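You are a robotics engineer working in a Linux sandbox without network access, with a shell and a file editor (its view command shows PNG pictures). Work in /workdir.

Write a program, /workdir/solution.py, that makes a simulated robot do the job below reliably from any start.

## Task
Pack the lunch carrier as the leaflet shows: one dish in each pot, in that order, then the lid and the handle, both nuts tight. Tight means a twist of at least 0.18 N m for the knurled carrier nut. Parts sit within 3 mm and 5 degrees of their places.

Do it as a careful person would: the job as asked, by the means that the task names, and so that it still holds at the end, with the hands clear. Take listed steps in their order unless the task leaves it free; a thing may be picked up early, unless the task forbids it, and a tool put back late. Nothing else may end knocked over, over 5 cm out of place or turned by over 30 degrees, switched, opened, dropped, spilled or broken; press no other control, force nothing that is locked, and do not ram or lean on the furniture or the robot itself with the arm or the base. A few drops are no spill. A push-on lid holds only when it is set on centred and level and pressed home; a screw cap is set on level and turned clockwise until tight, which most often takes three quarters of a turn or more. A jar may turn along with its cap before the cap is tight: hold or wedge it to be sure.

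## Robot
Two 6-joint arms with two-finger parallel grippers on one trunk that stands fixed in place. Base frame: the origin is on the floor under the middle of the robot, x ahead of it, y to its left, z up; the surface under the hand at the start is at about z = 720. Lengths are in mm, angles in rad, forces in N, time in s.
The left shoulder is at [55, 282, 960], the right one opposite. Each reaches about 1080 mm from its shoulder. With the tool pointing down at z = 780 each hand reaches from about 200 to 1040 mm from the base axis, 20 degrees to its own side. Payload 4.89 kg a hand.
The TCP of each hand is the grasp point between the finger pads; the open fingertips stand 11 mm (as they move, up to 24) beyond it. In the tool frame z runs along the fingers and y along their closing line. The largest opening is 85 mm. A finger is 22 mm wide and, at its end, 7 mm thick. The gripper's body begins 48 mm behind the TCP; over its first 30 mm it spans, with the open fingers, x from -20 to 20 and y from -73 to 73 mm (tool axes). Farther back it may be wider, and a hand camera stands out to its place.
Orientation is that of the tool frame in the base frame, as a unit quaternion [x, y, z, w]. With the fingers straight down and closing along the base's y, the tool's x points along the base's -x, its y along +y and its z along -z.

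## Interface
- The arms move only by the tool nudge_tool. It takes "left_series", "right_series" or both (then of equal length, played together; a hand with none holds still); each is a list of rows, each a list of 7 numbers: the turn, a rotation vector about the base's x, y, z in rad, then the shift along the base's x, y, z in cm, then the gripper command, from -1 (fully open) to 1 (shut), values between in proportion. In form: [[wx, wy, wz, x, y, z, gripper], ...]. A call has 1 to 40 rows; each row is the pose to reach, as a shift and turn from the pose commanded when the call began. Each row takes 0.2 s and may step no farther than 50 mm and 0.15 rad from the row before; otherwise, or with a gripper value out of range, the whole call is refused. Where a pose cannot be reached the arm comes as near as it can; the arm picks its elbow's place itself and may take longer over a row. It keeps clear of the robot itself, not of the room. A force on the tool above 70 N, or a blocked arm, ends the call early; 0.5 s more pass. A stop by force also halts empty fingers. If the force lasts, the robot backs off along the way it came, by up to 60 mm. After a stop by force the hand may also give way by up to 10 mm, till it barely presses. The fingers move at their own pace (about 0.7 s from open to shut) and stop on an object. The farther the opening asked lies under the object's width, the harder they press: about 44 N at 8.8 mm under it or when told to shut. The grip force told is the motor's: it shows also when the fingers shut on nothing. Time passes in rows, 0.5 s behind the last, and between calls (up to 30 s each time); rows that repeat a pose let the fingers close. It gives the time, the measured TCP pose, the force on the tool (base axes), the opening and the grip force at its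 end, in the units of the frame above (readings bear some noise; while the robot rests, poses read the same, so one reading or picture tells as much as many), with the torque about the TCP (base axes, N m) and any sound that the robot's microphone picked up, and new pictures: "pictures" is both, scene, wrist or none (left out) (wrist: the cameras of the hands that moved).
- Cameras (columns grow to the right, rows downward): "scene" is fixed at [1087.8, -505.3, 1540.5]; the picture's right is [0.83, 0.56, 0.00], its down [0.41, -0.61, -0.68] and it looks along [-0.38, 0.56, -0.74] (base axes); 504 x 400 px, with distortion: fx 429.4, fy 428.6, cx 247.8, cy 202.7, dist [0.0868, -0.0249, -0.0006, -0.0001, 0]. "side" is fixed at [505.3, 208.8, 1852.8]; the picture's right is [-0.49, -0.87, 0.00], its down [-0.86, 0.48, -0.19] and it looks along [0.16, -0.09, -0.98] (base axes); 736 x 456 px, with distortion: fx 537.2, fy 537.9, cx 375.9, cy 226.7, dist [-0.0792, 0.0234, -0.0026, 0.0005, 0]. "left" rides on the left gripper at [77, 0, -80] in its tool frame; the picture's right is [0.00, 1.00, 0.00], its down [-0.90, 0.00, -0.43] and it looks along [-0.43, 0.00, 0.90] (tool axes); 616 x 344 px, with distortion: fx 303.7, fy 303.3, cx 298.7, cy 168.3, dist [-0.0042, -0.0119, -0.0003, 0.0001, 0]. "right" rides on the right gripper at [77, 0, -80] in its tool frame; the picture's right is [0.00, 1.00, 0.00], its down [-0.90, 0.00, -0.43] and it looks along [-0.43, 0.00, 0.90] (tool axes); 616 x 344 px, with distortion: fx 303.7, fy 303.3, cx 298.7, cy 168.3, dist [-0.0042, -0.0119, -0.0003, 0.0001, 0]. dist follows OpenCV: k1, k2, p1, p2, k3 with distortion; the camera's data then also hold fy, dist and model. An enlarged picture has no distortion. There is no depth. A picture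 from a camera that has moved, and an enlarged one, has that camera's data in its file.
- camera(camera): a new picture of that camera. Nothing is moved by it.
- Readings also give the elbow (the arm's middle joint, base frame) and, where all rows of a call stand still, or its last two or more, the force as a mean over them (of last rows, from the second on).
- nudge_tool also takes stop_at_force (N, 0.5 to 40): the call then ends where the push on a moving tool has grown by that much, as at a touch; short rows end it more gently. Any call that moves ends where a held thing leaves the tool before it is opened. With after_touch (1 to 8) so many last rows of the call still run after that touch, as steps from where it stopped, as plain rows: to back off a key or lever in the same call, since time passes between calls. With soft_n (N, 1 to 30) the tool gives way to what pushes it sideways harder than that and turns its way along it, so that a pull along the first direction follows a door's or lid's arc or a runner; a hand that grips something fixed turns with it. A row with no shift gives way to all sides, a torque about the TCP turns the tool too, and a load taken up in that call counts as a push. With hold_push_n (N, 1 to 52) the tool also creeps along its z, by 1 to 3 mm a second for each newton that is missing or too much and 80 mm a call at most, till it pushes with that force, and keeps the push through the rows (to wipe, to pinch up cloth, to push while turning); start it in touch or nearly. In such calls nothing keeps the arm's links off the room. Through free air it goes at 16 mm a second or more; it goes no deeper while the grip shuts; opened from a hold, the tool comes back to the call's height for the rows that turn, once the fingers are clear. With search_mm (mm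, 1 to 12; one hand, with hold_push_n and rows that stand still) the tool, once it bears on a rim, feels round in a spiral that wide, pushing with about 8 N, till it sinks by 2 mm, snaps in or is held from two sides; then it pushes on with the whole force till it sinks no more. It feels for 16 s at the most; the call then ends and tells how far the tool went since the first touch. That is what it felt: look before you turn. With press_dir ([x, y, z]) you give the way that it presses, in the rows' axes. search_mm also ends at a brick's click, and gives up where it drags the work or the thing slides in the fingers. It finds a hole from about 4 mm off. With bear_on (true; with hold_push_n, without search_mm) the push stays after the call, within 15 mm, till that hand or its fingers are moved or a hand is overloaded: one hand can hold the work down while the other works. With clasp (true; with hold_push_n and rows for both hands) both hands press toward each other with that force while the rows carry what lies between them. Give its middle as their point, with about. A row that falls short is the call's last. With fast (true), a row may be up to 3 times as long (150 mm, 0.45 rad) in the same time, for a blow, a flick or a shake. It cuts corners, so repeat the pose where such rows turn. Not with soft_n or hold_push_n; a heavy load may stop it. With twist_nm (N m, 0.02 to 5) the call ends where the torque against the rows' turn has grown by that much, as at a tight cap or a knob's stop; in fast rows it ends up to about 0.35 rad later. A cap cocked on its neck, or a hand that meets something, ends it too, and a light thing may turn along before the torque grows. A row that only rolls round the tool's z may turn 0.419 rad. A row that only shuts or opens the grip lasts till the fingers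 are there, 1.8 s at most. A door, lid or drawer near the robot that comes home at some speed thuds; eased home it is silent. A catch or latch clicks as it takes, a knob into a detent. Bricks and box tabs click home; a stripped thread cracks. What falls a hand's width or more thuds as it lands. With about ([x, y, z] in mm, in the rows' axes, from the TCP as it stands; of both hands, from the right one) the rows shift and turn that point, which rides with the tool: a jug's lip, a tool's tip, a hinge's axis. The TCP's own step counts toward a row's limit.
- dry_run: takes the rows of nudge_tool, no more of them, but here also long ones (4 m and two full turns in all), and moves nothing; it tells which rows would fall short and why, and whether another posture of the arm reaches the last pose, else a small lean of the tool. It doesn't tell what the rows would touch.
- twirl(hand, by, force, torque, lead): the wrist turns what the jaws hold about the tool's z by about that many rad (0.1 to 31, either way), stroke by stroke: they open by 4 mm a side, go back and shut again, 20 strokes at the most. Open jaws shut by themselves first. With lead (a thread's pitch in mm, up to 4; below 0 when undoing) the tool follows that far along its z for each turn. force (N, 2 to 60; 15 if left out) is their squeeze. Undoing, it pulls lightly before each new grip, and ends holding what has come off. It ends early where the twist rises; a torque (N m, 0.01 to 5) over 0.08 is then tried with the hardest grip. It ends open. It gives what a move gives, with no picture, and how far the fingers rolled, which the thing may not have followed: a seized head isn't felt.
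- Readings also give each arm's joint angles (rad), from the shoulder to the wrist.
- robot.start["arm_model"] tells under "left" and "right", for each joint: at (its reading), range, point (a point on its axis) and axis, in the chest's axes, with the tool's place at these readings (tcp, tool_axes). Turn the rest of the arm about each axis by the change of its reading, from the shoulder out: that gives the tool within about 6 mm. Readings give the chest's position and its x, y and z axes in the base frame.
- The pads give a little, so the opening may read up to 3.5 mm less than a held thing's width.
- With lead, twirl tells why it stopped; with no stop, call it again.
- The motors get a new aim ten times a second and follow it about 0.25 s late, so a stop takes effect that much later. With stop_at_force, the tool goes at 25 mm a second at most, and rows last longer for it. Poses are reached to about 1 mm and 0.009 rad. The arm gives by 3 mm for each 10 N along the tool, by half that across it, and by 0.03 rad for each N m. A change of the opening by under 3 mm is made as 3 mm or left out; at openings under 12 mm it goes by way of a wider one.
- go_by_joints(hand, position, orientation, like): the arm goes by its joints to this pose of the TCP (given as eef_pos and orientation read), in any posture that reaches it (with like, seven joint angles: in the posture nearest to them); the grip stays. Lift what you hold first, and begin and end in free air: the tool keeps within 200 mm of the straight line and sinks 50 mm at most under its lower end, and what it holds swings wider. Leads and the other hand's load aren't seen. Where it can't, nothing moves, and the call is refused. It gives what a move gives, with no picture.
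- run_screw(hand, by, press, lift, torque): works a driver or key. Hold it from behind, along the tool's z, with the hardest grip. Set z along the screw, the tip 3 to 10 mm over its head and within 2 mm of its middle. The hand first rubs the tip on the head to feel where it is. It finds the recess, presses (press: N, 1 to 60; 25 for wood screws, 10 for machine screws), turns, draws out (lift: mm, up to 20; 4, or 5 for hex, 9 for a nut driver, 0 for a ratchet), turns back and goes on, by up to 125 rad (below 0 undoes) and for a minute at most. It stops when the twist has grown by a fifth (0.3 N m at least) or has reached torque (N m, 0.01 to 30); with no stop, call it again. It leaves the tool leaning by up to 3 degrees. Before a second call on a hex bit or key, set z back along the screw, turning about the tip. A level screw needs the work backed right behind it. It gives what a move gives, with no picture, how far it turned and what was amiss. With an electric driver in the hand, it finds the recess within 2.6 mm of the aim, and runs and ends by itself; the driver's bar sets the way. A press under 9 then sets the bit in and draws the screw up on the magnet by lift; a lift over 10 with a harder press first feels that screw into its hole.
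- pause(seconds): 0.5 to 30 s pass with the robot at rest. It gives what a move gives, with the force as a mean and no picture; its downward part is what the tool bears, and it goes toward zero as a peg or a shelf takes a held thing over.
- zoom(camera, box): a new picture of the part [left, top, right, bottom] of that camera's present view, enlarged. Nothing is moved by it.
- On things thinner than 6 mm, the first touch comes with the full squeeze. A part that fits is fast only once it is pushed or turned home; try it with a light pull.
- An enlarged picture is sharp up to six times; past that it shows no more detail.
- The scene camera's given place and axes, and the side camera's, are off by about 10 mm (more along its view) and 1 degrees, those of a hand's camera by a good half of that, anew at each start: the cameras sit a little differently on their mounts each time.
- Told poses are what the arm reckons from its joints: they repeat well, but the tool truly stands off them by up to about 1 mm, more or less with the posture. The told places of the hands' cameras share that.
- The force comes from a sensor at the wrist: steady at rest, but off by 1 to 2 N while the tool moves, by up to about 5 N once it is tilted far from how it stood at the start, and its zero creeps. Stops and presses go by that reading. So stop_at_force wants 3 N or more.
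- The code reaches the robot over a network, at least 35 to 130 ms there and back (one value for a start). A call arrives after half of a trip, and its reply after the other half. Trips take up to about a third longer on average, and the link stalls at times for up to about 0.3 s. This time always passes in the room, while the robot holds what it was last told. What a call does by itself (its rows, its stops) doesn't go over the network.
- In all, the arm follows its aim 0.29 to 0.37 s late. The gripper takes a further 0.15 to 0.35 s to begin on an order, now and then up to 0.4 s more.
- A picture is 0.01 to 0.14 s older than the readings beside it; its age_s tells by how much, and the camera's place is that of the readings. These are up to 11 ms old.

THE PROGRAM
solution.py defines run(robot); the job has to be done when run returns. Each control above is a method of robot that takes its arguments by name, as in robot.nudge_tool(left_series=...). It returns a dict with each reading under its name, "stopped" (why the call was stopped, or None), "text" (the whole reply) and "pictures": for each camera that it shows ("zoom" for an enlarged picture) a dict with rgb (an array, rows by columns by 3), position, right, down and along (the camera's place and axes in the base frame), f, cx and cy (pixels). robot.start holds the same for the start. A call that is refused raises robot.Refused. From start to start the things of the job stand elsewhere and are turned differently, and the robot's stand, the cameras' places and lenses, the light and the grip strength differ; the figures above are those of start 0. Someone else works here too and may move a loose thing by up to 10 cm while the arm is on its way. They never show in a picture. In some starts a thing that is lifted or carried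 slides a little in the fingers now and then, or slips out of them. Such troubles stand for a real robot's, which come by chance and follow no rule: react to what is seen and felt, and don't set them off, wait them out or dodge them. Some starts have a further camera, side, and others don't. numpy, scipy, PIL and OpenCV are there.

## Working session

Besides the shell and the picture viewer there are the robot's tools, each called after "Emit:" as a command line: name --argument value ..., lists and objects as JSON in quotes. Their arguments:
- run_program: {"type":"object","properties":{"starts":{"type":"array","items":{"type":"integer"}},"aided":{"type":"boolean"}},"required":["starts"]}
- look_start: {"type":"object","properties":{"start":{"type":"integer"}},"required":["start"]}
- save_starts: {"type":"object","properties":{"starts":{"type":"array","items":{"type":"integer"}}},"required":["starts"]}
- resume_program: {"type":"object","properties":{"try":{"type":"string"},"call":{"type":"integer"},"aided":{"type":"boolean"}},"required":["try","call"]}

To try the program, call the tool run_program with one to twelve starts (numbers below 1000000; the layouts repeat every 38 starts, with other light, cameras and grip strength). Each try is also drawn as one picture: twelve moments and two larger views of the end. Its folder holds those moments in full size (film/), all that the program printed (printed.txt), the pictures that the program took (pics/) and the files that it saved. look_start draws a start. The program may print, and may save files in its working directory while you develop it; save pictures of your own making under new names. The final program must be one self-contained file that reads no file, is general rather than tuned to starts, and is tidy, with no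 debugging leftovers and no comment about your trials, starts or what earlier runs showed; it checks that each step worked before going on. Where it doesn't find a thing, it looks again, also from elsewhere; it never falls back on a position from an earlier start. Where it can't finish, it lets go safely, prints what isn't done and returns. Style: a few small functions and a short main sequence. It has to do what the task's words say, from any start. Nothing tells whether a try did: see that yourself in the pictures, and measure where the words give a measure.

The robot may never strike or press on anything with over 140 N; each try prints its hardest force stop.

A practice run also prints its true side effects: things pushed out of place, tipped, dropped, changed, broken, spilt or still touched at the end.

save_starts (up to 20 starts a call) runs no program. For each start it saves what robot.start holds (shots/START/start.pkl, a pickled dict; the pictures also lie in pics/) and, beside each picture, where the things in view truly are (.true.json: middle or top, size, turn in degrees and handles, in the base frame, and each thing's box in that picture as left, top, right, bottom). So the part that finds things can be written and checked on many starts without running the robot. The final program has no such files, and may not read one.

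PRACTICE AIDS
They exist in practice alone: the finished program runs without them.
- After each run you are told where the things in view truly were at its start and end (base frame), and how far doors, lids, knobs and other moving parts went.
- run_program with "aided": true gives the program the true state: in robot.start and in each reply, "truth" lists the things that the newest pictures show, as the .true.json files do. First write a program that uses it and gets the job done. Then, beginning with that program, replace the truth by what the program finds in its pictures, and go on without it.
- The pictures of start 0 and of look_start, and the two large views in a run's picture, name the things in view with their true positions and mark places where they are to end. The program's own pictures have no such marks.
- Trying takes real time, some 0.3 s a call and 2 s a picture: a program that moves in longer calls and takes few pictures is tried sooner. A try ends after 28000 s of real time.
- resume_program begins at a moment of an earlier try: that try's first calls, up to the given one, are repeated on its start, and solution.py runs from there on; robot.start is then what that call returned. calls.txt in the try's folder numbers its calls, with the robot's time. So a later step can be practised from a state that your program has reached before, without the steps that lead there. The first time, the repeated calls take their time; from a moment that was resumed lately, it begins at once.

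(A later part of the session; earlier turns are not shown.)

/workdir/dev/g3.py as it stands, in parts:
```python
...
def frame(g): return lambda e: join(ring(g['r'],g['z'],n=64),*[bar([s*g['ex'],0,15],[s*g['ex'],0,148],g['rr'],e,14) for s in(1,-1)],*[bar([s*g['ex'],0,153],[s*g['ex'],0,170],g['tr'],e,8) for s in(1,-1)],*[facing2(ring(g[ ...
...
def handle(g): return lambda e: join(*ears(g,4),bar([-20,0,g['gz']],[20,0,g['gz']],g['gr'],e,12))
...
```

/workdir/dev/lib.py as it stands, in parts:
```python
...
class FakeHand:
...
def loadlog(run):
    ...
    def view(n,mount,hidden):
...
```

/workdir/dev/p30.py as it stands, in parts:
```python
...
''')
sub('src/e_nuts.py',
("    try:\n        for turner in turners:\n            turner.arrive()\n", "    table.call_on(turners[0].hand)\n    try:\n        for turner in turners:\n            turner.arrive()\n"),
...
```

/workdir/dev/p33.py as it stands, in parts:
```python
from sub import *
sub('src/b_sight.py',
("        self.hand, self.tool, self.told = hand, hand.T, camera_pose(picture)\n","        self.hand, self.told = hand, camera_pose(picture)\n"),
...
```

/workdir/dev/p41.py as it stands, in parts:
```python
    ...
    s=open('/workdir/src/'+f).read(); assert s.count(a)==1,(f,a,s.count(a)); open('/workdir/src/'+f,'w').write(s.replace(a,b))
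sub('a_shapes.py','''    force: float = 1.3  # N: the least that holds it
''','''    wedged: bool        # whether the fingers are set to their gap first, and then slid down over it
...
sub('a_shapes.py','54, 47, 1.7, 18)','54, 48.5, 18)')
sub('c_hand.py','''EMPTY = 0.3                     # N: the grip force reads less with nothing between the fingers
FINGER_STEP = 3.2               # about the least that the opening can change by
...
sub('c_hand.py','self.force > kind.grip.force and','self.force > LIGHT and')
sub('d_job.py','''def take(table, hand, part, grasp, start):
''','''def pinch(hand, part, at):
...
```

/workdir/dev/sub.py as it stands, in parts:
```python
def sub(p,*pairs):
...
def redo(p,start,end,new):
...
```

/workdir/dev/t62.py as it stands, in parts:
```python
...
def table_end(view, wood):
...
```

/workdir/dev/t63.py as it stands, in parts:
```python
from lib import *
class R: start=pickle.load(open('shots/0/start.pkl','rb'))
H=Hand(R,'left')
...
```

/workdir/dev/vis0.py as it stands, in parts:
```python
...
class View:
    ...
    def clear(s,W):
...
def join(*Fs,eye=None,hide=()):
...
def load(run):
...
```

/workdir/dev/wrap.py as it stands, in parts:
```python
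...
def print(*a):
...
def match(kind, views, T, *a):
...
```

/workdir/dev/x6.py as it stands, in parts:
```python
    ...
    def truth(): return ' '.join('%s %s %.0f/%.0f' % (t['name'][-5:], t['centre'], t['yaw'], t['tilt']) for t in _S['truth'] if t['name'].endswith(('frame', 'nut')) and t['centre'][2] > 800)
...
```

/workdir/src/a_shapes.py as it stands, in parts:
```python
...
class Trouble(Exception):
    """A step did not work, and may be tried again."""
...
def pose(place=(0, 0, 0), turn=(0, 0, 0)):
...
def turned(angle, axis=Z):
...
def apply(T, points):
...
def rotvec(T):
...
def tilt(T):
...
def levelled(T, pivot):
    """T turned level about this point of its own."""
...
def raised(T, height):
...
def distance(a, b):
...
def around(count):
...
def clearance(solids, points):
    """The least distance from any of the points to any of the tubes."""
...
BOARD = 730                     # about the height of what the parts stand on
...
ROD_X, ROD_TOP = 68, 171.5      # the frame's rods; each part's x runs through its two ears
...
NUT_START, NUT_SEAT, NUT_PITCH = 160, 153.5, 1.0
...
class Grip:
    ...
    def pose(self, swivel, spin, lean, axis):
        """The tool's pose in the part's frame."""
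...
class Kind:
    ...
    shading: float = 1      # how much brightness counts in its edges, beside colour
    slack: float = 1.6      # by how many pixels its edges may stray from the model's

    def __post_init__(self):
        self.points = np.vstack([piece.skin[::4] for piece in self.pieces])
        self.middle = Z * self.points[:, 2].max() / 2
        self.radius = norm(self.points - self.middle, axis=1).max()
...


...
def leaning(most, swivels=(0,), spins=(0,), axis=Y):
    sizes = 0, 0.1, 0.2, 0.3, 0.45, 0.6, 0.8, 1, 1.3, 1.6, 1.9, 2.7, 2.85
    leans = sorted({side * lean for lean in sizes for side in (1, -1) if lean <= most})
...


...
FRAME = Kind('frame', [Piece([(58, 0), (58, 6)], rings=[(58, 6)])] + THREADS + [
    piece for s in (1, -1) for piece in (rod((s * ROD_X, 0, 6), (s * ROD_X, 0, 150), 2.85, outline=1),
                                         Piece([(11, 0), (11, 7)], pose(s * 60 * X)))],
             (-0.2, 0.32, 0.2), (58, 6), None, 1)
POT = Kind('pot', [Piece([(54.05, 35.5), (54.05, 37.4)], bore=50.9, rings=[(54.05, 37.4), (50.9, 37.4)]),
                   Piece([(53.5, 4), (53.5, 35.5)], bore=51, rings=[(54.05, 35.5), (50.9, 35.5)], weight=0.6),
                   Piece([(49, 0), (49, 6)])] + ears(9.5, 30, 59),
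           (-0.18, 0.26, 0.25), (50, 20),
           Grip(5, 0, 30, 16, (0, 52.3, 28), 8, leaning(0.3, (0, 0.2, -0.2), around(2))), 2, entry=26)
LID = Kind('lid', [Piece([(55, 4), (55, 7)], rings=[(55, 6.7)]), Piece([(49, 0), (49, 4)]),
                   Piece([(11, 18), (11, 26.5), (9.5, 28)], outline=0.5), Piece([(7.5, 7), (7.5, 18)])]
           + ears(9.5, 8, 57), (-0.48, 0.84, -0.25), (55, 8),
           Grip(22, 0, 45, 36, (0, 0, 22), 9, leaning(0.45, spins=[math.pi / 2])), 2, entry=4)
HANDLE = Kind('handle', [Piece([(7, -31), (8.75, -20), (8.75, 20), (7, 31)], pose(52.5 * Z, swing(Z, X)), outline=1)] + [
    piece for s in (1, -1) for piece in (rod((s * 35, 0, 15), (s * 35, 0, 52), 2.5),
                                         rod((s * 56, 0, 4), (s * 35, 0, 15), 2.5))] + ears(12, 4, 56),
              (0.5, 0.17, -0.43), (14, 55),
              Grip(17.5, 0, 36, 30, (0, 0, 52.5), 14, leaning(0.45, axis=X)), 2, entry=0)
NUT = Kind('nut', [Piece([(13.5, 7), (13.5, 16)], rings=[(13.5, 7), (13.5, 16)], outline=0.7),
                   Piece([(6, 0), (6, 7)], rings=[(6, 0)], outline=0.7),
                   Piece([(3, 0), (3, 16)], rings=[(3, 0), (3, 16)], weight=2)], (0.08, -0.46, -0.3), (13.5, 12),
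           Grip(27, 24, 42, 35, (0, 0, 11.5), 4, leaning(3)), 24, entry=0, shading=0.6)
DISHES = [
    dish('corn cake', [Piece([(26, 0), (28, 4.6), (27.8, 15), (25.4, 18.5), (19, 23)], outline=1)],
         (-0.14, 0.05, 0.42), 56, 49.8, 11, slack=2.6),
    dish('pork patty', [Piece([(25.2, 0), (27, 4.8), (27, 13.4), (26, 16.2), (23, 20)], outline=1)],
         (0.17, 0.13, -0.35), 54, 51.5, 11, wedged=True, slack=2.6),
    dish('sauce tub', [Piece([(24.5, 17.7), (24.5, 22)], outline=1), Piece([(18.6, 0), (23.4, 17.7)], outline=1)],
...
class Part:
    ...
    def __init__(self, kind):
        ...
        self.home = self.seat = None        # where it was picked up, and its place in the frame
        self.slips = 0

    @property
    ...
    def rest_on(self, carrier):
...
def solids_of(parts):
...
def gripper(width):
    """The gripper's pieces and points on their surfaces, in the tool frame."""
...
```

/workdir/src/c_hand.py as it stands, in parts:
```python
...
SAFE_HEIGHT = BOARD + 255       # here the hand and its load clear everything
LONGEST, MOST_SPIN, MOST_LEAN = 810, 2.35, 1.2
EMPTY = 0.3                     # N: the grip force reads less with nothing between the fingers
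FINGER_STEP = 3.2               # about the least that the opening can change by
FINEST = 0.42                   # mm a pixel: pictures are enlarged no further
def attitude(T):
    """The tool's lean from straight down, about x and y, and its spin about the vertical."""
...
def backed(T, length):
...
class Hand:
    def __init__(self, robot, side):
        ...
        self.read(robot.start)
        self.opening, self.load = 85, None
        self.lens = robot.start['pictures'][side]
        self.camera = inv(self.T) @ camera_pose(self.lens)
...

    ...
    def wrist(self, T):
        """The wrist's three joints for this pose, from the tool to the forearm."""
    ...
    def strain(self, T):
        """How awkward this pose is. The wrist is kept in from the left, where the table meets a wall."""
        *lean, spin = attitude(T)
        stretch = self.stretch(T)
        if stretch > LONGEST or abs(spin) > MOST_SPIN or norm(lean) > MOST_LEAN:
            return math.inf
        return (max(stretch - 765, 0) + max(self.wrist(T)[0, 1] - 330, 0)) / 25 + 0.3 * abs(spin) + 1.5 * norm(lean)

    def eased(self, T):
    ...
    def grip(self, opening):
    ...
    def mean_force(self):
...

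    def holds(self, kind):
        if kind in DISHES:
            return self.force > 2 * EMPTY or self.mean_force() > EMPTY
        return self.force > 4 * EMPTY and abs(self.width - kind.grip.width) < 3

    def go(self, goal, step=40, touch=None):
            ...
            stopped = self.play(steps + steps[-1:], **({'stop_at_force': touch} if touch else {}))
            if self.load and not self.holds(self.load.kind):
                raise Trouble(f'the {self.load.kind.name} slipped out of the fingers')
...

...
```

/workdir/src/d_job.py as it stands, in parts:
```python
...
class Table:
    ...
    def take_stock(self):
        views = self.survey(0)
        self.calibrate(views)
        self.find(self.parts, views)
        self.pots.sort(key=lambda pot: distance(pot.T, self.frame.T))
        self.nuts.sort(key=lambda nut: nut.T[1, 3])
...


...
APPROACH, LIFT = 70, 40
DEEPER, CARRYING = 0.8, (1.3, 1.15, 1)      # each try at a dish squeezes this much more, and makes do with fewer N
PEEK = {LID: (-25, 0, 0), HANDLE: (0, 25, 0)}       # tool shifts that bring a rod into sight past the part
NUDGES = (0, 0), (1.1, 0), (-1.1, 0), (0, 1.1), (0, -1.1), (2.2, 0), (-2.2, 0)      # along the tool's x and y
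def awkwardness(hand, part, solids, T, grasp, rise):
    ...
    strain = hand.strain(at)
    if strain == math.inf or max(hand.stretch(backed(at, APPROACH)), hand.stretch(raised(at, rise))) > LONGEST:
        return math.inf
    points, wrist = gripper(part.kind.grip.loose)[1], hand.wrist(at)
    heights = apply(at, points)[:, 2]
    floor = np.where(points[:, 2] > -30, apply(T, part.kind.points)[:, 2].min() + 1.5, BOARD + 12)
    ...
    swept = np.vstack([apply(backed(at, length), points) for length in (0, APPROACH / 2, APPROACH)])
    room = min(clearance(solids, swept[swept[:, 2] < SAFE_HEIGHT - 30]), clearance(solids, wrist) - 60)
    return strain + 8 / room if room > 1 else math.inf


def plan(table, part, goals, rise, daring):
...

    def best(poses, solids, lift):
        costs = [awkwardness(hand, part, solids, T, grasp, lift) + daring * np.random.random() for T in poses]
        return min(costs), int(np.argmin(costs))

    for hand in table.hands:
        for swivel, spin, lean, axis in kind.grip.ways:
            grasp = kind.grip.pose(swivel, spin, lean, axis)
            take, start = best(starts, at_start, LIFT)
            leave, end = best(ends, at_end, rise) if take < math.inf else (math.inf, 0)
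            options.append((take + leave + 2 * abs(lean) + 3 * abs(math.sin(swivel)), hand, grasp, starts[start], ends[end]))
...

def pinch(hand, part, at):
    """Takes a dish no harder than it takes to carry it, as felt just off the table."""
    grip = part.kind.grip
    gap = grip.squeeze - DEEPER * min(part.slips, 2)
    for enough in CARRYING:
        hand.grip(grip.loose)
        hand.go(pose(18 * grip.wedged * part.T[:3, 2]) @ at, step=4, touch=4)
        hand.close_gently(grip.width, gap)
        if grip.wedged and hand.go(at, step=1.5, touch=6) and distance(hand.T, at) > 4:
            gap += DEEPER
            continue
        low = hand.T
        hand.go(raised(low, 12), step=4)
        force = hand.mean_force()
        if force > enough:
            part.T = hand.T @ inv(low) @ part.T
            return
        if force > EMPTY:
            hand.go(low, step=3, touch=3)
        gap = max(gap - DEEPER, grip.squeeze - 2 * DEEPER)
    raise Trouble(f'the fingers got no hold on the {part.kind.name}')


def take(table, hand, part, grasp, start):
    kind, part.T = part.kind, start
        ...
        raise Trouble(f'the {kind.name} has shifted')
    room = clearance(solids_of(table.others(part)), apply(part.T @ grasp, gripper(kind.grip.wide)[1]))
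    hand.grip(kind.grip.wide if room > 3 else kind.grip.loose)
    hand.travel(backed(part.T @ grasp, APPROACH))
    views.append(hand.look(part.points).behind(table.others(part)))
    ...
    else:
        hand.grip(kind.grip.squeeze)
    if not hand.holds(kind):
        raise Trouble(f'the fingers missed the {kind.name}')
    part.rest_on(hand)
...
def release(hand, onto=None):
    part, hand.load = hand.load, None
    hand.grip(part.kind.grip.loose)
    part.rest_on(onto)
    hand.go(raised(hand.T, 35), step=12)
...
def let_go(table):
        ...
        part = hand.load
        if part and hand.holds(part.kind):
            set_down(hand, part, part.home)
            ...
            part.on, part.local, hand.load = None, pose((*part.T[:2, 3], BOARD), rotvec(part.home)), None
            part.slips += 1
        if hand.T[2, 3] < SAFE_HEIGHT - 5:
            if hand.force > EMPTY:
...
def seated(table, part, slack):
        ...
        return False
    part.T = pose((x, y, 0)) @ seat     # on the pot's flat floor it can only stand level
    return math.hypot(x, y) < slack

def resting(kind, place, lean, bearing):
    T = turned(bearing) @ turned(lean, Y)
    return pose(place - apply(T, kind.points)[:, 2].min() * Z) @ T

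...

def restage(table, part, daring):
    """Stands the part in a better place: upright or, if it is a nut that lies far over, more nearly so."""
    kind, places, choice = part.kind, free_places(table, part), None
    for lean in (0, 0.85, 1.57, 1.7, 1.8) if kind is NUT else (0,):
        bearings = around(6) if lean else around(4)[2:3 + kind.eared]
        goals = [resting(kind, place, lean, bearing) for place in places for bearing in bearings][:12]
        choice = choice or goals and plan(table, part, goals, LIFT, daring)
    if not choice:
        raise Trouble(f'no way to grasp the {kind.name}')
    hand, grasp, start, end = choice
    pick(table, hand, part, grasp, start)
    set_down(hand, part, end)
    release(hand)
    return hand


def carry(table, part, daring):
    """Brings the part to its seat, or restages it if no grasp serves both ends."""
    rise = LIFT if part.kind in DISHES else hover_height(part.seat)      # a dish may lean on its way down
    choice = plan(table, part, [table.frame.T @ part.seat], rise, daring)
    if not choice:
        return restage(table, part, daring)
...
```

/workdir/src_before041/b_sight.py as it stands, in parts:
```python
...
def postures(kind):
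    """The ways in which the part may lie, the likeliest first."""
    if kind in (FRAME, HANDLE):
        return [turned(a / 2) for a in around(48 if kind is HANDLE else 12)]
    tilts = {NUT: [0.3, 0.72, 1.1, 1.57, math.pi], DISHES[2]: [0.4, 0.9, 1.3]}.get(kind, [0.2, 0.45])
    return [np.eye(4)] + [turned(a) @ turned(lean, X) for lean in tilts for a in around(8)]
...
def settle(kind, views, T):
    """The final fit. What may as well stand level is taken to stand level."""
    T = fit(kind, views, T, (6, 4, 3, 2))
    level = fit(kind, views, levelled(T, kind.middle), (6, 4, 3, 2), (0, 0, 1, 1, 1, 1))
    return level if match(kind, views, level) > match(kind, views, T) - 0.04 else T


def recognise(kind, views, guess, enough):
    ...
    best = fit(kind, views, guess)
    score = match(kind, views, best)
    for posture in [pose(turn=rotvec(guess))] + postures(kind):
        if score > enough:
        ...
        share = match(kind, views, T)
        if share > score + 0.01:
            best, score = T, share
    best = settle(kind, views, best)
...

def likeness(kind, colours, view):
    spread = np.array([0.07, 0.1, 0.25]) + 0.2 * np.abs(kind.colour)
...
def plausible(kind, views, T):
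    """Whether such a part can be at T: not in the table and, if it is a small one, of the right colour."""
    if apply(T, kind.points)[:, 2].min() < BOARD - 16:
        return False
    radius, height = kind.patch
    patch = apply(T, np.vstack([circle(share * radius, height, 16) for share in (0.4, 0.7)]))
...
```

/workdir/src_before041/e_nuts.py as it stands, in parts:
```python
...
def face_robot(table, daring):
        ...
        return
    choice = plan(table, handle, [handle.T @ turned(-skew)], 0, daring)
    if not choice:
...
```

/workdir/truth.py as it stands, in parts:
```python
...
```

```bash
cd /workdir
cat > dev/t64.py <<'E'
from lib import *
rows=[]
for run in sorted(glob.glob('runs/045_start*'))+sorted(glob.glob('runs/032_start*')):
    s=int(run.split('start')[1]); ts=truth(s%38)
    for e in loadlog(run[5:]):
        if e['tag']!='rec' or e['K'] not in DISHES or e['score']<0.6: continue
        K=e['K']; t=e['t'] or [t for t in ts if t['name'].endswith(K.name)][0]
        if norm(apply(e['T'],K.middle)-t['centre'])>5: continue
        vs=e['get']()
        best=max((fit(K,vs,fit(K,vs,pose(apply(e['T'],K.middle))@P@pose(-K.middle)),(6,4,3,2)) for P in [pose(turn=rotvec(e['T']))]+postures(K)[:17:2]),key=lambda T:match(K,vs,T))
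        T=fit(K,vs,fit(K,vs,e['T0']),(6,4,3,2))
        if match(K,vs,T)<0.85: T=best
        lv=fit(K,vs,levelled(T,K.middle),(6,4,3,2),(0,0,1,1,1,1))
        rows.append((K.name,s,len(vs),t['tilt'],math.degrees(tilt(T)),math.degrees(tilt(e['T'])),match(K,vs,T),match(K,vs,lv),match(K,vs,T,1.3),match(K,vs,lv,1.3),lv[2,3]))
pickle.dump(rows,open('dev/t64.pkl','wb'))
for K in DISHES:
    R=[r for r in rows if r[0]==K.name]; lev=np.array([r[3:] for r in R if r[3]<3])
    print(K.name,'level n',len(lev),'free tilt pct',np.percentile(lev[:,1],[50,90,99,100]),'gain',np.percentile(lev[:,3]-lev[:,4],[50,90,99,100]),'sharp gain',np.percentile(lev[:,5]-lev[:,6],[50,90,99,100]))
    for r in R:
        if r[3]>=3 or r[4]>9: print('   ',r[1:3],np.round(r[3:],2))
E
time PYTHONPATH=dev:$PYTHONPATH python dev/t64.py 2>&1 | cut -c1-170 | head -120
```

```text
corn cake level n 97 free tilt pct [ 1.5  33.01 34.68 34.69] gain [0.   0.17 0.21 0.25] sharp gain [0.01 0.12 0.28 0.37]
    (257, 2) [  6.     8.17   7.82   0.99   0.88   0.97   0.59 731.66]
    (257, 2) [  6.     7.74   7.74   0.99   0.9    0.96   0.62 731.27]
    (257, 3) [  6.     8.14   8.14   0.98   0.91   0.92   0.7  730.67]
    (264, 2) [ 21.    24.06  23.68   0.99   0.61   0.87   0.43 729.1 ]
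    (264, 2) [ 21.    24.24  24.24   0.99   0.59   0.88   0.41 729.07]
    (264, 3) [ 21.    23.32  23.32   0.98   0.61   0.86   0.45 727.83]
    (194, 2) [  0.    30.39  30.26   0.85   0.72   0.69   0.57 741.55]
    (194, 2) [  0.    30.95  30.77   0.83   0.7    0.67   0.56 741.82]
    (194, 3) [  0.    31.94  31.72   0.83   0.69   0.68   0.51 741.87]
    (194, 2) [  0.    12.21  11.14   0.8    0.69   0.64   0.38 726.55]
    (194, 2) [  0.    21.53  21.92   0.71   0.63   0.45   0.52 728.6 ]
    (194, 3) [  0.    12.38   0.     0.66   0.62   0.47   0.48 728.57]
    (194, 2) [  0.    14.28  13.15   0.71   0.64   0.56   0.52 728.29]
    (194, 2) [  0.    19.26  21.33   0.72   0.61   0.49   0.51 728.35]
    (194, 2) [  0.    19.36  23.42   0.74   0.63   0.47   0.52 728.54]
    (194, 2) [  0.    12.87  13.44   0.7    0.63   0.56   0.51 728.29]
    (194, 3) [  0.    13.15   0.     0.63   0.59   0.44   0.36 727.27]
    (194, 2) [  0.    13.19  13.96   0.85   0.77   0.7    0.54 737.05]
    (194, 3) [  0.    15.01  15.01   0.86   0.61   0.68   0.3  736.88]
    (194, 2) [  0.    12.19   0.     0.82   0.79   0.69   0.62 737.28]
    (194, 3) [  0.    17.2   15.16   0.73   0.52   0.55   0.28 740.12]
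    (194, 2) [  0.    13.19  13.19   0.85   0.79   0.69   0.63 737.35]
    (194, 2) [  0.    13.23   0.     0.85   0.79   0.7    0.61 736.85]
    (194, 2) [  0.    13.46   0.     0.81   0.64   0.63   0.51 741.63]
    (196, 2) [  5.     5.21   0.     0.97   0.97   0.95   0.86 731.68]
    (196, 2) [  5.     5.88   0.     0.96   0.96   0.87   0.84 731.73]
    (196, 3) [  5.     5.86   0.     0.96   0.95   0.89   0.84 731.99]
    (197, 2) [  3.     3.96   0.     0.96   0.93   0.93   0.83 730.77]
    (197, 2) [  3.     3.87   0.     0.93   0.93   0.9    0.83 730.76]
    (197, 3) [  3.     3.6    0.     0.93   0.93   0.89   0.83 730.98]
    (198, 2) [  8.     6.75   6.75   0.97   0.89   0.93   0.67 731.34]
    (198, 2) [  8.     7.39   7.39   0.97   0.87   0.94   0.67 732.11]
    (198, 3) [  8.     7.2    7.2    0.97   0.86   0.89   0.61 731.57]
    (206, 2) [ 22.    25.45  25.51   0.99   0.61   0.94   0.5  728.68]
    (206, 2) [ 22.    25.64  25.64   0.97   0.59   0.88   0.45 728.78]
    (206, 3) [ 22.    24.89  24.89   0.99   0.62   0.92   0.49 727.9 ]
    (208, 2) [  0.    34.68  34.57   0.88   0.73   0.69   0.62 740.56]
    (208, 2) [  0.    34.38  34.38   0.88   0.71   0.72   0.62 741.19]
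    (208, 2) [  0.    32.96  33.3    0.87   0.69   0.66   0.53 741.12]
    (208, 2) [  0.    33.53  33.53   0.89   0.71   0.7    0.57 740.98]
    (208, 2) [  0.    34.14  34.14   0.88   0.7    0.69   0.59 741.47]
    (208, 2) [  0.    34.48  34.48   0.87   0.7    0.68   0.6  741.08]
    (208, 2) [  0.    33.08  33.08   0.85   0.69   0.68   0.56 741.14]
    (208, 2) [  0.    34.69  34.69   0.88   0.72   0.7    0.63 741.11]
    (208, 2) [  0.    34.13  34.13   0.86   0.71   0.67   0.6  741.7 ]
    (208, 2) [  0.    34.45  34.45   0.89   0.7    0.73   0.6  741.3 ]
    (208, 2) [  0.    33.67  33.67   0.88   0.69   0.7    0.58 741.15]
pork patty level n 78 free tilt pct [ 2.04 20.11 44.11 44.89] gain [0.   0.05 0.15 0.17] sharp gain [0.01 0.04 0.14 0.14]
    (238, 2) [  7.     6.89   0.     0.99   0.95   0.93   0.8  733.25]
    (238, 2) [  7.     7.31   0.     1.     0.97   0.95   0.84 733.14]
    (238, 3) [  7.     7.1    0.     0.99   0.97   0.96   0.82 733.25]
    (242, 2) [  0.    11.82   0.     0.75   0.71   0.54   0.54 734.05]
    (242, 2) [  0.    20.94   0.     0.75   0.72   0.53   0.59 733.9 ]
    (242, 3) [  0.    14.78   0.     0.74   0.73   0.54   0.57 733.61]
    (257, 2) [ 21.    12.48   0.     0.99   0.95   0.92   0.73 727.89]
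    (257, 2) [ 21.     9.17   0.     0.99   0.96   0.9    0.77 727.57]
    (257, 3) [ 21.    12.39  12.39   0.98   0.93   0.9    0.75 727.99]
    (257, 2) [ 21.    18.98   0.     0.98   0.95   0.92   0.76 727.37]
    (257, 2) [ 21.    13.63   0.     0.99   0.96   0.91   0.75 727.54]
    (257, 3) [ 21.    18.04  18.04   0.99   0.93   0.92   0.7  727.5 ]
    (257, 2) [ 21.    10.48   0.     0.98   0.95   0.89   0.76 727.63]
    (257, 2) [ 21.    17.21  17.21   0.99   0.91   0.9    0.75 726.8 ]
    (257, 2) [ 21.    20.02   0.     0.98   0.95   0.91   0.74 727.39]
    (257, 2) [ 21.    10.88   0.     0.99   0.95   0.89   0.76 727.66]
    (257, 3) [ 21.    10.     0.     0.98   0.96   0.89   0.73 727.97]
    (257, 2) [ 21.    16.93  16.93   0.99   0.95   0.95   0.75 727.16]
    (257, 2) [ 21.    19.2    0.     0.99   0.96   0.95   0.77 726.89]
    (257, 2) [ 21.    19.46  19.46   0.98   0.94   0.95   0.71 726.64]
    (257, 2) [ 21.    19.82  19.82   0.99   0.95   0.96   0.74 726.63]
    (257, 2) [ 21.    20.22   0.     0.99   0.96   0.93   0.77 727.38]
    (257, 2) [ 21.    14.12   0.     0.98   0.95   0.9    0.73 727.42]
    (257, 3) [ 21.    15.64   0.     0.97   0.95   0.89   0.72 727.29]
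    (258, 2) [ 22.    25.74  25.71   0.99   0.62   0.91   0.47 729.25]
    (258, 2) [ 22.    25.73  25.73   0.98   0.62   0.87   0.41 729.73]
    (258, 3) [ 22.    22.82  22.82   0.86   0.62   0.59   0.37 728.3 ]
    (262, 2) [ 20.    22.77  22.77   0.99   0.62   0.9    0.44 728.42]
    (262, 2) [ 20.    22.85  22.85   1.     0.63   0.97   0.49 727.71]
    (262, 3) [ 20.    22.83  22.83   0.99   0.63   0.9    0.47 727.25]
    (191, 3) [  0.    21.17   0.     0.64   0.62   0.41   0.41 775.74]
    (191, 3) [  0.    43.88  43.11   0.71   0.56   0.45   0.41 775.39]
    (191, 2) [  0.    19.46   0.     0.71   0.66   0.58   0.51 729.03]
    (191, 2) [  0.    19.87  19.9    0.67   0.63   0.44   0.42 728.65]
    (191, 2) [  0.    20.17  20.1    0.7    0.65   0.5    0.45 729.31]
    (191, 2) [  0.    20.08   0.     0.69   0.66   0.53   0.5  728.71]
    (191, 2) [  0.    19.98  19.98   0.71   0.67   0.57   0.51 728.71]
    (191, 3) [  0.    19.92  20.04   0.69   0.65   0.54   0.48 729.11]
    (191, 2) [  0.    20.47   0.     0.69   0.64   0.48   0.45 728.93]
    (191, 2) [  0.    20.03   0.     0.7    0.66   0.54   0.48 728.57]
    (191, 3) [  0.    20.29   0.     0.71   0.66   0.55   0.51 729.16]
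    (191, 2) [  0.    34.46  32.03   0.8    0.67   0.56   0.54 775.75]
    (191, 2) [  0.    44.89  44.89   0.85   0.68   0.63   0.49 775.43]
    (191, 2) [180.    29.94   0.     0.68   0.65   0.53   0.48 731.86]
    (191, 2) [180.    18.99   0.     0.68   0.64   0.55   0.44 731.02]
    (191, 2) [180.    18.63  20.43   0.69   0.57   0.58   0.38 730.52]
    (196, 2) [ 25.    29.58  29.51   0.99   0.68   0.88   0.48 729.61]
    (196, 2) [ 25.    28.88  28.88   0.99   0.66   0.88   0.49 729.36]
    (196, 3) [ 25.    28.5   28.5    0.98   0.68   0.87   0.51 729.2 ]
    (196, 2) [ 30.    34.68  34.65   0.98   0.68   0.85   0.52 730.54]
    (196, 2) [ 30.    35.46  35.46   0.98   0.64   0.86   0.45 731.55]
    (196, 3) [ 30.    35.09  35.09   0.98   0.61   0.87   0.44 730.42]
sauce tub level n 51 free tilt pct [1.13 2.63 4.62 4.9 ] gain [0.01 0.05 0.11 0.13] sharp gain [0.01 0.06 0.18 0.19]
    (240, 2) [ 24.    18.07  18.07   0.94   0.51   0.9    0.41 725.96]
    (240, 2) [ 24.    22.15  22.15   0.95   0.47   0.9    0.41 725.13]
    (240, 3) [ 24.    23.84  23.84   0.92   0.26   0.87   0.22 725.23]
    (248, 2) [ 12.     6.84   6.84   0.95   0.75   0.92   0.65 734.08]
    (248, 2) [ 12.     7.37   7.37   0.88   0.7    0.81   0.63 732.57]
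    (248, 3) [ 12.     8.33   8.33   0.86   0.61   0.79   0.53 732.81]
    (262, 2) [ 21.    14.8   14.8    0.95   0.56   0.91   0.46 725.91]
    (262, 2) [ 21.    15.12  15.12   0.96   0.58   0.93   0.47 724.63]
    (262, 3) [ 21.    16.24  17.92   0.82   0.37   0.71   0.32 725.16]
    (206, 2) [ 24.    24.01  24.2    0.94   0.45   0.92   0.39 722.77]
    (206, 2) [ 23.    22.82  22.82   0.93   0.37   0.9    0.31 722.65]
    (206, 3) [ 23.    23.39  23.39   0.94   0.38   0.91   0.31 723.1 ]
    (208, 2) [ 10.     6.56   6.56   0.94   0.67   0.88   0.57 732.94]
    (215, 2) [ 21.    17.25  17.25   0.98   0.51   0.96   0.4  725.97]
    (215, 2) [ 21.    18.45  18.45   0.95   0.43   0.93   0.35 725.65]
    (215, 3) [ 21.    20.19  20.16   0.8    0.25   0.75   0.2  725.53]
    (221, 2) [ 72.    72.02  72.36   0.84   0.34   0.79   0.29 728.08]
    (221, 2) [ 72.    71.79  71.79   0.87   0.29   0.82   0.25 728.43]
real	2m7.534s
user	2m4.600s
sys	0m1.885s
```

```bash
cd /workdir && rm -rf src_before046 && cp -r src src_before046 && cat dev/sub.py && cat > dev/p46.py <<'E'
from sub import sub, redo
A,B,C,D,E=['src/'+n for n in('a_shapes.py','b_sight.py','c_hand.py','d_job.py','e_nuts.py')]
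sub(A,("""    slack: float = 1.6      # by how many pixels its edges may stray from the model's

    def __post_init__(self):
""","""    slack: float = 1.6      # by how many pixels its edges may stray from the model's
    rescue: Grip = None     # to get it out of a bad place or posture, where that takes another grip

    def __post_init__(self):
"""),
("sizes = 0, 0.1, 0.2, 0.3, 0.45, 0.6, 0.8, 1, 1.3, 1.6, 1.9, 2.7, 2.85","sizes = 0, 0.1, 0.2, 0.3, 0.45, 0.6, 0.8, 1, 1.15, 1.3, 1.6, 1.9, 2.3, 2.5, 2.7, 2.85, 3"),
("""           Grip(5, 0, 30, 16, (0, 52.3, 28), 8, leaning(0.3, (0, 0.2, -0.2), around(2))), 2, entry=26)
""","""           Grip(5, 0, 30, 16, (0, 52.3, 28), 8, leaning(0.3, (0, 0.2, -0.2), around(2))), 2, entry=26)
POT.rescue = replace(POT.grip, ways=leaning(0.6, (0, 0.45, -0.45, 0.9, -0.9), around(2)))
"""),
("""              Grip(17.5, 0, 36, 30, (0, 0, 52.5), 14, leaning(0.45, axis=X)), 2, entry=0)
""","""              Grip(17.5, 0, 36, 30, (0, 0, 52.5), 14, leaning(0.45, axis=X)), 2, entry=0,
              rescue=Grip(75, 0, 85, 85, (0, 0, 44), 4, leaning(1.9, spins=[math.pi / 2])))
"""),
("""        self.slips = 0
""","""        self.grip, self.pinches = kind.grip, 0
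"""))
sub(B,("""    if kind in (FRAME, HANDLE):
        return [turned(a / 2) for a in around(48 if kind is HANDLE else 12)]
""","""    if kind is FRAME:
        return [turned(a / 2) for a in around(12)]
    if kind is HANDLE:
        return [turned(a / 2) for a in around(48)] + [turned(a) @ turned(1.6, X) for a in around(72)]
"""),
("""    T = fit(kind, views, T, (6, 4, 3, 2))
    level = fit(kind, views, levelled(T, kind.middle), (6, 4, 3, 2), (0, 0, 1, 1, 1, 1))
    return level if match(kind, views, level) > match(kind, views, T) - 0.04 else T
""","""    T = fit(kind, views, T, (6, 4, 3, 2) * 3)
    level = fit(kind, views, levelled(T, kind.middle), (6, 4, 3, 2), (0, 0, 1, 1, 1, 1))
    return level if match(kind, views, level, 1.6) > match(kind, views, T, 1.6) - 0.04 else T


def sunk(kind, T):
    return apply(T, kind.points)[:, 2].min() < BOARD - 15
"""),
("""        if share > score + 0.01:
""","""        if share > score + 0.01 and not sunk(kind, T):
"""),
("""    score = match(kind, views, best)
    for posture""","""    score = 0 if sunk(kind, best) else match(kind, views, best)
    for posture"""),
("""    if apply(T, kind.points)[:, 2].min() < BOARD - 16:
        return False
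""","""    if sunk(kind, T):
        return False
"""),
("""def likeness(""","""def table_end(view):
    \"\"\"The y at which the wood ends on the left, where the table meets a wall.\"\"\"
    grid, colours, shown = table_map(view, BOARD - 10, ((550, 850), (300, 800)))
    wooden = shown & ((colours - view.hand.wood) @ (X - Y) > -0.3)
    return grid[0, wooden.sum(axis=0) > 0.4 * np.maximum(shown.sum(axis=0), 20), 1].max(initial=300)


def likeness("""))
sub(C,("""LONGEST, MOST_SPIN, MOST_LEAN = 810, 2.35, 1.2
""","""LONGEST, MOST_SPIN, MOST_LEAN = 810, 2.35, 1.2
ARM_RADIUS = 68                 # with a margin
"""),
("""        self.opening, self.load = 85, None
""","""        self.opening, self.load, self.wall = 85, None, math.inf
"""),
("""        \"\"\"How awkward this pose is. The wrist is kept in from the left, where the table meets a wall.\"\"\"
        *lean, spin = attitude(T)
        stretch = self.stretch(T)
        if stretch > LONGEST or abs(spin) > MOST_SPIN or norm(lean) > MOST_LEAN:
            return math.inf
        return (max(stretch - 765, 0) + max(self.wrist(T)[0, 1] - 330, 0)) / 25 + 0.3 * abs(spin) + 1.5 * norm(lean)
""","""        \"\"\"How awkward this pose is; infinite if it is out of reach or puts the arm into the wall.\"\"\"
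        *lean, spin = attitude(T)
        stretch, room = self.stretch(T), self.wall - self.wrist(T)[:, 1].max() - ARM_RADIUS
        if stretch > LONGEST or room < 0 or abs(spin) > MOST_SPIN or norm(lean) > MOST_LEAN:
            return math.inf
        return (max(stretch - 765, 0) + max(60 - room, 0)) / 25 + 0.3 * abs(spin) + 1.5 * norm(lean)
"""),
("""    def holds(self, kind):
        if kind in DISHES:
            return self.force > 2 * EMPTY or self.mean_force() > EMPTY
        return self.force > 4 * EMPTY and abs(self.width - kind.grip.width) < 3
""","""    def holds(self, part):
        if part.kind in DISHES:
            return self.force > 2 * EMPTY or self.mean_force() > EMPTY
        return self.force > 4 * EMPTY and abs(self.width - part.grip.width) < 3
"""),
("not self.holds(self.load.kind)","not self.holds(self.load)"))
sub(D,("""        views = self.survey(0)
        self.calibrate(views)
""","""        views = self.survey(0)
        self.calibrate(views)
        self.hands[0].wall = table_end(views[0])
"""),
("""DEEPER, CARRYING = 0.8, (1.3, 1.15, 1)      # each try at a dish squeezes this much more, and makes do with fewer N
""","""PINCHES = (0, 1), (0, 0.9), (0.4, 0.8), (0.8, 0.7)      # for each try at a dish: mm more squeeze, and the N that do
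"""),
("""    if strain == math.inf or max(hand.stretch(backed(at, APPROACH)), hand.stretch(raised(at, rise))) > LONGEST:
        return math.inf
    points, wrist = gripper(part.kind.grip.loose)[1], hand.wrist(at)
""","""    if strain == math.inf or hand.strain(backed(at, APPROACH)) + hand.strain(raised(at, rise)) == math.inf:
        return math.inf
    points, wrist = gripper(part.grip.loose)[1], hand.wrist(at)
"""),
("""    room = min(clearance(solids, swept[swept[:, 2] < SAFE_HEIGHT - 30]), clearance(solids, wrist) - 60)
""","""    room = min(clearance(solids, swept[swept[:, 2] < SAFE_HEIGHT - 30]), clearance(solids, wrist) - 60,
               hand.wall - 15 - swept[:, 1].max())
"""),
("""    def best(poses, solids, lift):
        costs = [awkwardness(hand, part, solids, T, grasp, lift) + daring * np.random.random() for T in poses]
        return min(costs), int(np.argmin(costs))

    for hand in table.hands:
        for swivel, spin, lean, axis in kind.grip.ways:
            grasp = kind.grip.pose(swivel, spin, lean, axis)
            take, start = best(starts, at_start, LIFT)
""","""    # A dish that has been pinched is taken across another way, so that no dent gets deeper.
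    worn = 4 * bool(part.pinches) * np.sin(around(kind.spins) - math.pi / 3) ** 2

    def best(poses, solids, lift, extra=0):
        costs = [awkwardness(hand, part, solids, T, grasp, lift) + daring * np.random.random() for T in poses]
        return np.min(np.add(costs, extra)), np.argmin(np.add(costs, extra))

    for hand in table.hands:
        for swivel, spin, lean, axis in part.grip.ways:
            grasp = part.grip.pose(swivel, spin, lean, axis)
            take, start = best(starts, at_start, LIFT, worn)
"""),
("""    room = clearance(solids_of(table.others(part)), apply(part.T @ grasp, gripper(kind.grip.wide)[1]))
    hand.grip(kind.grip.wide if room > 3 else kind.grip.loose)
""","""    room = clearance(solids_of(table.others(part)), apply(part.T @ grasp, gripper(part.grip.wide)[1]))
    hand.grip(part.grip.wide if room > 3 else part.grip.loose)
"""),
("""        hand.grip(kind.grip.squeeze)
    if not hand.holds(kind):
""","""        hand.grip(part.grip.squeeze)
    if not hand.holds(part):
"""),
("hand.grip(part.kind.grip.loose)\n    part.rest_on(onto)","hand.grip(part.grip.loose)\n    part.rest_on(onto)"),
("if part and hand.holds(part.kind):","if part and hand.holds(part):"),
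("""            part.slips += 1
""",""),
("""    part.T = pose((x, y, 0)) @ seat     # on the pot's flat floor it can only stand level
""","""    part.T = nearest_spin(part.kind, pose((x, y, 0)) @ seat, part.T)    # on the pot's flat floor it stands level
"""),
("""    T = turned(bearing) @ turned(lean, Y)
""","""    T = turned(bearing) @ turned(lean, X)
"""),
("""    rise = LIFT if part.kind in DISHES else hover_height(part.seat)      # a dish may lean on its way down
""","""    rise = LIFT if part.kind in DISHES else hover_height(part.seat)      # a dish may lean on its way down
    part.grip = part.kind.grip
"""))
redo(D,"def pinch(","def take(",'''def pinch(hand, part, at):
    """Takes a dish no harder than it takes to carry it, as felt just off the table."""
    grip, (deeper, enough) = part.grip, PINCHES[min(part.pinches, len(PINCHES) - 1)]
    part.pinches += 1
    hand.grip(grip.loose)
    hand.go(pose(18 * grip.wedged * part.T[:3, 2]) @ at, step=4, touch=4)
    hand.close_gently(grip.width, grip.squeeze - deeper)
    if grip.wedged and hand.go(at, step=1.5, touch=5) and distance(hand.T, at) > 4:
        raise Trouble(f'the fingers did not pass the {part.kind.name}')
    low = hand.T
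    hand.go(raised(low, 12), step=4)
    force = hand.mean_force()
    if force < enough:
        if force > EMPTY:
            hand.go(low, step=3, touch=3)
        hand.grip(grip.loose)
        raise Trouble(f'the fingers got no hold on the {part.kind.name}')
    part.T = hand.T @ inv(low) @ part.T


''')
redo(D,"def restage(","def carry(",'''def restage(table, part, daring):
    """Puts the part in a better place: upright if a grasp allows it, or else with its top toward the hands."""
    kind, places, choice = part.kind, free_places(table, part), None
    part.grip = kind.rescue or kind.grip
    for lean in (0, *((0.85, 1.57, 1.7, 1.8) if kind is NUT else ()), tilt(part.T)):
        bearings = (0, -math.pi / 2, -math.pi) if lean else (0, math.pi / 2)[:1 + kind.eared]
        goals = [resting(kind, place, lean, bearing) for place in places for bearing in bearings]
        choice = choice or goals and plan(table, part, goals, LIFT, daring)
    if not choice:
        raise Trouble(f'no way to grasp the {kind.name}')
    hand, grasp, start, end = choice
    pick(table, hand, part, grasp, start)
    set_down(hand, part, end)
    release(hand)
    return hand


''')
sub(E,("""    choice = plan(table, handle, [handle.T @ turned(-skew)], 0, daring)""","""    choice = plan(table, handle, [handle.T @ turned(-skew)], 0, daring)"""))
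E
PYTHONPATH=dev:$PYTHONPATH python dev/p46.py && python dev/build.py && cat truth.py && sed -n 1,60p dev/t50.py
```

```text
def sub(p,*pairs):
    p='/workdir/'+p; s=open(p).read()
    for a,b in pairs:
        assert s.count(a)==1,(p,a,s.count(a)); s=s.replace(a,b)
    open(p,'w').write(s)
def redo(p,start,end,new):
    p='/workdir/'+p; s=open(p).read(); assert s.count(start)==1,(start,s.count(start)); i=s.index(start); j=s.index(end,i+1) if end else len(s)
    open(p,'w').write(s[:i]+new+s[j:])
1365 lines
import json,glob,pickle
def truth(s):
    out=[]
    for f in sorted(glob.glob(f'/workdir/shots/{s}/pics/*.true.json')):
        for t in json.load(open(f))['things']:
            if not any(o['name']==t['name'] and o['centre']==t['centre'] for o in out): out.append(t)
    return out
def start(s): return pickle.load(open(f'/workdir/shots/{s}/start.pkl','rb'))
from lib import *
for run in sorted(glob.glob('/workdir/runs/03[02]_*'))+sorted(glob.glob('/workdir/runs/020_*')):
    if not os.path.exists(run+'/log.pkl'): continue
    st=pickle.load(open(run+'/log.pkl','rb'))['states']
    if not st: continue
    out=[]; frame=None
    for e in loadlog(run.split('/')[-1]):
        k=e['K']
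        fr=[t for t in e['truth'] if t['name'].endswith('frame')]
        if fr: frame=fr[0]
        if e['tag']!='rec' or k not in DISHES or e['t'] is None or frame is None or len(e['views'])!=2: continue
        c=np.array(e['t']['centre'])
        if norm(c[:2]-frame['centre'][:2])>40: continue
        vs=e['get']()
        z=730+6+34*DISHES.index(k)+6
        T0=pose((*e['T0'][:2,3],z))
        Ts=[fit(k,vs,s,free=(0,0,0,1,1,1)) for s in (T0,align(k,vs,T0))]
        T=max(Ts,key=lambda T:match(k,vs,T)); q=match(k,vs,T)
        m=lambda T:(apply(T,k.middle)-c).round(1)
        s='%s %4d %s old %.2f t%2.0f %s | level %.2f %.2f %s | true t%.0f off %.1f'%(run[-12:],e['n'],k.name[:4],e['score'],math.degrees(tilt(e['T'])),m(e['T']),q,match(k,vs,T,4),m(T),e['t']['tilt'],norm(c[:2]-frame['centre'][:2]))
        if q<0.85 or tilt(e['T'])>0.05 or norm(m(T)[:2])>2: print(s,flush=True)
        else: out.append(q)
    print(run[-12:],'fine',len(out),flush=True)
```

```bash
cd /workdir && cat > dev/t65.py <<'E'
"""offline planning test: python t65.py MODE SEED  (modes: plain, handle, nut, pot, lid, dish)"""
import lib; from lib import *
G=vars(lib); mode=sys.argv[1]; rng=np.random.default_rng(int(sys.argv[2])); np.random.seed(1)
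class R: start=pickle.load(open('shots/0/start.pkl','rb'))
steps=[]
def pick(table,hand,part,grasp,start): part.T=start; steps.append('%s%s'%(hand.side[0],np.round(attitude(start@grasp),1).tolist())); G['_g']=grasp
def set_down(hand,part,end):
    steps[-1]+='>%s t%.1f'%(np.round(attitude(end@G['_g']),1).tolist(),tilt(end))
    if part.kind is NUT and 0.3<tilt(end)<2: end=resting(NUT,np.r_[end[:2,3],730],0.72,math.atan2(end[0,2],-end[1,2]))
    part.T=end
def insert(table,hand,part,seat): part.T=table.frame.T@seat; steps[-1]+=' IN'; G['_p']=part
def release(hand,onto=None):
    if onto: G['_p'].rest_on(onto)
G.update(pick=pick,set_down=set_down,insert=insert,release=release,let_go=lambda t:None,print=lambda *a:steps.append('!'))
Table.see=lambda *a:None
def build(s):
    t=Table(R); ts=truth(s)
    for K in [FRAME,POT,LID,HANDLE,NUT]+DISHES:
        for p,q in zip([p for p in t.parts if p.kind is K],[q for q in ts if q['name'].endswith(K.name)]):
            c=np.array(q['centre'],float); T=turned(math.radians(q['yaw']))
            if q['tilt']>3: T=turned(0 if K is POT else rng.uniform(0,6.28))@turned(-math.radians(q['tilt']),X)@turned(rng.uniform(0,6.28))
            p.T=pose(c)@T@pose(-K.middle)
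            if K is FRAME: p.T=pose((*c[:2],729),math.radians(q['yaw'])*Z)
    t.hands[0].wall=max(t.frame.T[1,3]+rng.uniform(570,620),max(p.T[1,3] for p in t.pots if p.known)+120)
    Table.survey=lambda *a:[None]; Table.calibrate=Table.find=lambda *a:None; G['table_end']=lambda v:t.hands[0].wall
    t.take_stock(); return t
def scatter(t,part,lean,reach):
    f=t.frame.T[:3,3]
    for _ in range(500):
        a=rng.uniform(0,6.28); p=part.T[:3,3]+reach*math.sqrt(rng.random())*np.array([math.cos(a),math.sin(a),0]); p[2]=730 if abs(p[0]-f[0]+40)<140 else 720
        T=resting(part.kind,p,lean,rng.uniform(0,6.28))
        if clearance(solids_of(t.others(part)),apply(T,part.kind.points))>3 and p[0]>f[0]-210 and p[1]<t.hands[0].wall-70 and norm(p[:2]-f[:2])>70: part.T=T; return
bad=0; t0=time.time()
for s in range(38):
    try: t=build(s)
    except Exception as e: print(s,'skip',repr(e)); continue
    left=math.copysign(1,t.frame.T[1,0])
    todo=list(stacking_list(t))+[(n,pose((side*ROD_X,0,NUT_START))) for n,side in zip(t.nuts,(-left,left))]
    for part,seat in todo:
        k=part.kind; steps.clear()
        chosen={'handle':k is HANDLE,'nut':k is NUT,'pot':k is POT,'lid':k is LID,'dish':k in DISHES,'plain':True,'left':part is t.pots[-1]}[mode]
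        if not chosen: part.T=t.frame.T@seat; part.rest_on(t.frame); continue
        if mode not in('plain','left'): scatter(t,part,{'handle':1.63,'nut':rng.choice([0,0.72,math.pi])}.get(mode,0),{'nut':130,'handle':100}.get(mode,80))
        was=part.T
        try: pack(t,part,seat); ok=True
        except GiveUp: ok=False; bad+=1; part.T=t.frame.T@seat; part.rest_on(t.frame)
        if not ok or len(steps)>int(sys.argv[3]): print(s,'OK' if ok else 'FAIL',k.name,was[:3,3].round(),'frame',t.frame.T[:2,3],'wall %.0f'%t.hands[0].wall,'up',was[:3,2].round(1),' | '.join(steps[:5]),len(steps),flush=True)
print(mode,'failures',bad,'%.0fs'%(time.time()-t0))
E
export PYTHONPATH=dev:$PYTHONPATH; (python dev/t65.py left 1 1 > /tmp/a.txt 2>&1 &  python dev/t65.py handle 1 2 > /tmp/b.txt 2>&1; wait); cut -c1-260 /tmp/a.txt /tmp/b.txt
```

```text
1 OK pot [822. 441. 730.] frame [790.  -1.] wall 596 up [0.  0.2 1. ] l[0.0, 0.4, -0.5]>[-0.0, 0.4, 0.0] t0.0 | l[0.0, -0.0, 0.0] IN 2
6 OK pot [720. 437. 730.] frame [855.  -7.] wall 577 up [0.  0.2 1. ] l[0.1, 0.4, -0.6]>[-0.4, 0.2, 1.1] t0.0 | l[-0.0, -0.0, -1.6] IN 2
10 OK pot [786. 439. 729.] frame [755.  -7.] wall 586 up [0.  0.2 1. ] l[0.0, 0.4, -0.6]>[-0.0, 0.4, 0.0] t0.0 | l[0.0, -0.0, 0.0] IN 2
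12 OK pot [662. 413. 729.] frame [794. -33.] wall 550 up [0.  0.2 1. ] l[0.3, -0.4, 0.9]>[0.0, -0.6, 0.0] t0.0 | l[0.0, -0.0, 0.0] IN 2
left failures 0 17s
0 OK handle [571. 143. 742.] frame [749.  70.] wall 656 up [ 0.9  0.3 -0.1] l[-0.0, 0.0, 0.3]>[0.0, 0.0, -1.6] t1.6 | l[0.6, -0.0, 1.6]>[1.0, -0.0, -1.6] t0.0 | l[0.0, -0.0, 0.0] IN 3
1 OK handle [648.  82. 742.] frame [790.  -1.] wall 579 up [ 1.   0.2 -0.1] l[-0.0, 0.0, 0.2]>[-0.0, -0.0, 1.6] t1.6 | l[-0.6, -0.0, -1.6]>[-1.0, 0.0, 1.6] t0.0 | r[0.0, -0.0, 0.0] IN 3
7 OK handle [658. -39. 742.] frame [810.  45.] wall 647 up [ 1.   0.2 -0.1] l[-0.0, 0.0, 0.2]>[0.0, 0.0, -1.6] t1.6 | r[0.6, -0.0, 1.6]>[1.0, -0.0, -1.6] t0.0 | l[0.0, -0.0, 0.0] IN 3
8 OK handle [623. 231. 742.] frame [755. 143.] wall 721 up [ 1.  -0.2 -0.1] l[-0.1, -0.3, -0.2]>[-0.3, 0.0, -1.6] t1.6 | l[0.6, -0.0, 1.6]>[1.0, -0.0, -1.6] t0.0 | l[0.0, -0.0, 0.0] IN 3
10 OK handle [607. -87. 742.] frame [755.  -7.] wall 576 up [ 0.4  0.9 -0.1] l[-0.0, 0.0, -2.0]>[0.0, -0.0, 0.0] t1.6 | l[0.0, -0.6, 0.0]>[0.0, 1.0, -0.0] t0.0 | l[0.0, 0.0, 1.6] IN 3
11 OK handle [614. -37. 732.] frame [810.  30.] wall 643 up [ 0.8  0.5 -0.1] l[-0.0, 0.0, 0.6]>[0.0, 0.0, -1.6] t1.6 | r[0.6, -0.0, 1.6]>[1.0, -0.0, -1.6] t0.0 | l[0.0, -0.0, 0.0] IN 3
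14 OK handle [716.  37. 742.] frame [842.  -2.] wall 590 up [ 1.   0.2 -0.1] l[0.1, -0.3, 0.2]>[0.3, -0.0, 1.6] t1.6 | l[-0.6, -0.0, -1.6]>[-1.0, 0.0, 1.6] t0.0 | l[0.2, -0.0, -0.0] IN 3
23 OK handle [616.  26. 732.] frame [801. -51.] wall 549 up [ 1.   0.  -0.1] l[-0.0, 0.0, 0.0]>[-0.0, -0.0, 1.6] t1.6 | l[-0.6, -0.0, -1.6]>[-1.0, 0.0, 1.6] t0.0 | r[0.0, -0.0, 0.0] IN 3
25 OK handle [710.  10. 742.] frame [856.  61.] wall 638 up [ 0.7 -0.7 -0.1] l[0.0, 0.0, -0.7]>[0.0, 0.0, -1.6] t1.6 | r[0.6, -0.0, 1.6]>[1.0, -0.0, -1.6] t0.0 | l[0.1, -0.0, 0.0] IN 3
28 OK handle [706.  47. 742.] frame [846.  -5.] wall 595 up [ 0.6 -0.8 -0.1] l[-0.2, -0.2, -1.0]>[-0.3, 0.0, -1.6] t1.6 | l[0.0, -0.0, 1.6]>[0.0, -0.0, 0.0] t1.6 | l[0.0, -0.6, 0.0]>[-1.0, 0.0, 1.6] t0.0 | r[-0.2, -0.0, 0.0] IN 4
29 OK handle [604. -43. 742.] frame [755.  -7.] wall 584 up [ 0.7  0.8 -0.1] l[0.2, -0.2, 0.9]>[-0.3, 0.0, -1.6] t1.6 | l[0.0, -0.0, 1.6]>[0.0, -0.0, 0.0] t1.6 | l[0.0, -0.6, 0.0]>[0.0, 1.0, -0.0] t0.0 | l[0.0, 0.0, 1.6] IN 4
34 OK handle [605.  69. 732.] frame [813. 102.] wall 697 up [ 1.  -0.  -0.1] l[0.0, 0.0, -0.0]>[0.0, 0.0, -1.6] t1.6 | r[0.6, -0.0, 1.6]>[1.0, -0.0, -1.6] t0.0 | l[0.0, -0.0, 0.0] IN 3
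35 OK handle [690.  28. 742.] frame [840.  45.] wall 618 up [ 0.7  0.7 -0.1] l[0.2, -0.2, 0.7]>[0.3, -0.0, 1.6] t1.6 | l[-0.6, -0.0, -1.6]>[-1.0, 0.0, 1.6] t0.0 | l[0.1, -0.0, -0.0] IN 3
handle failures 0 45s
```

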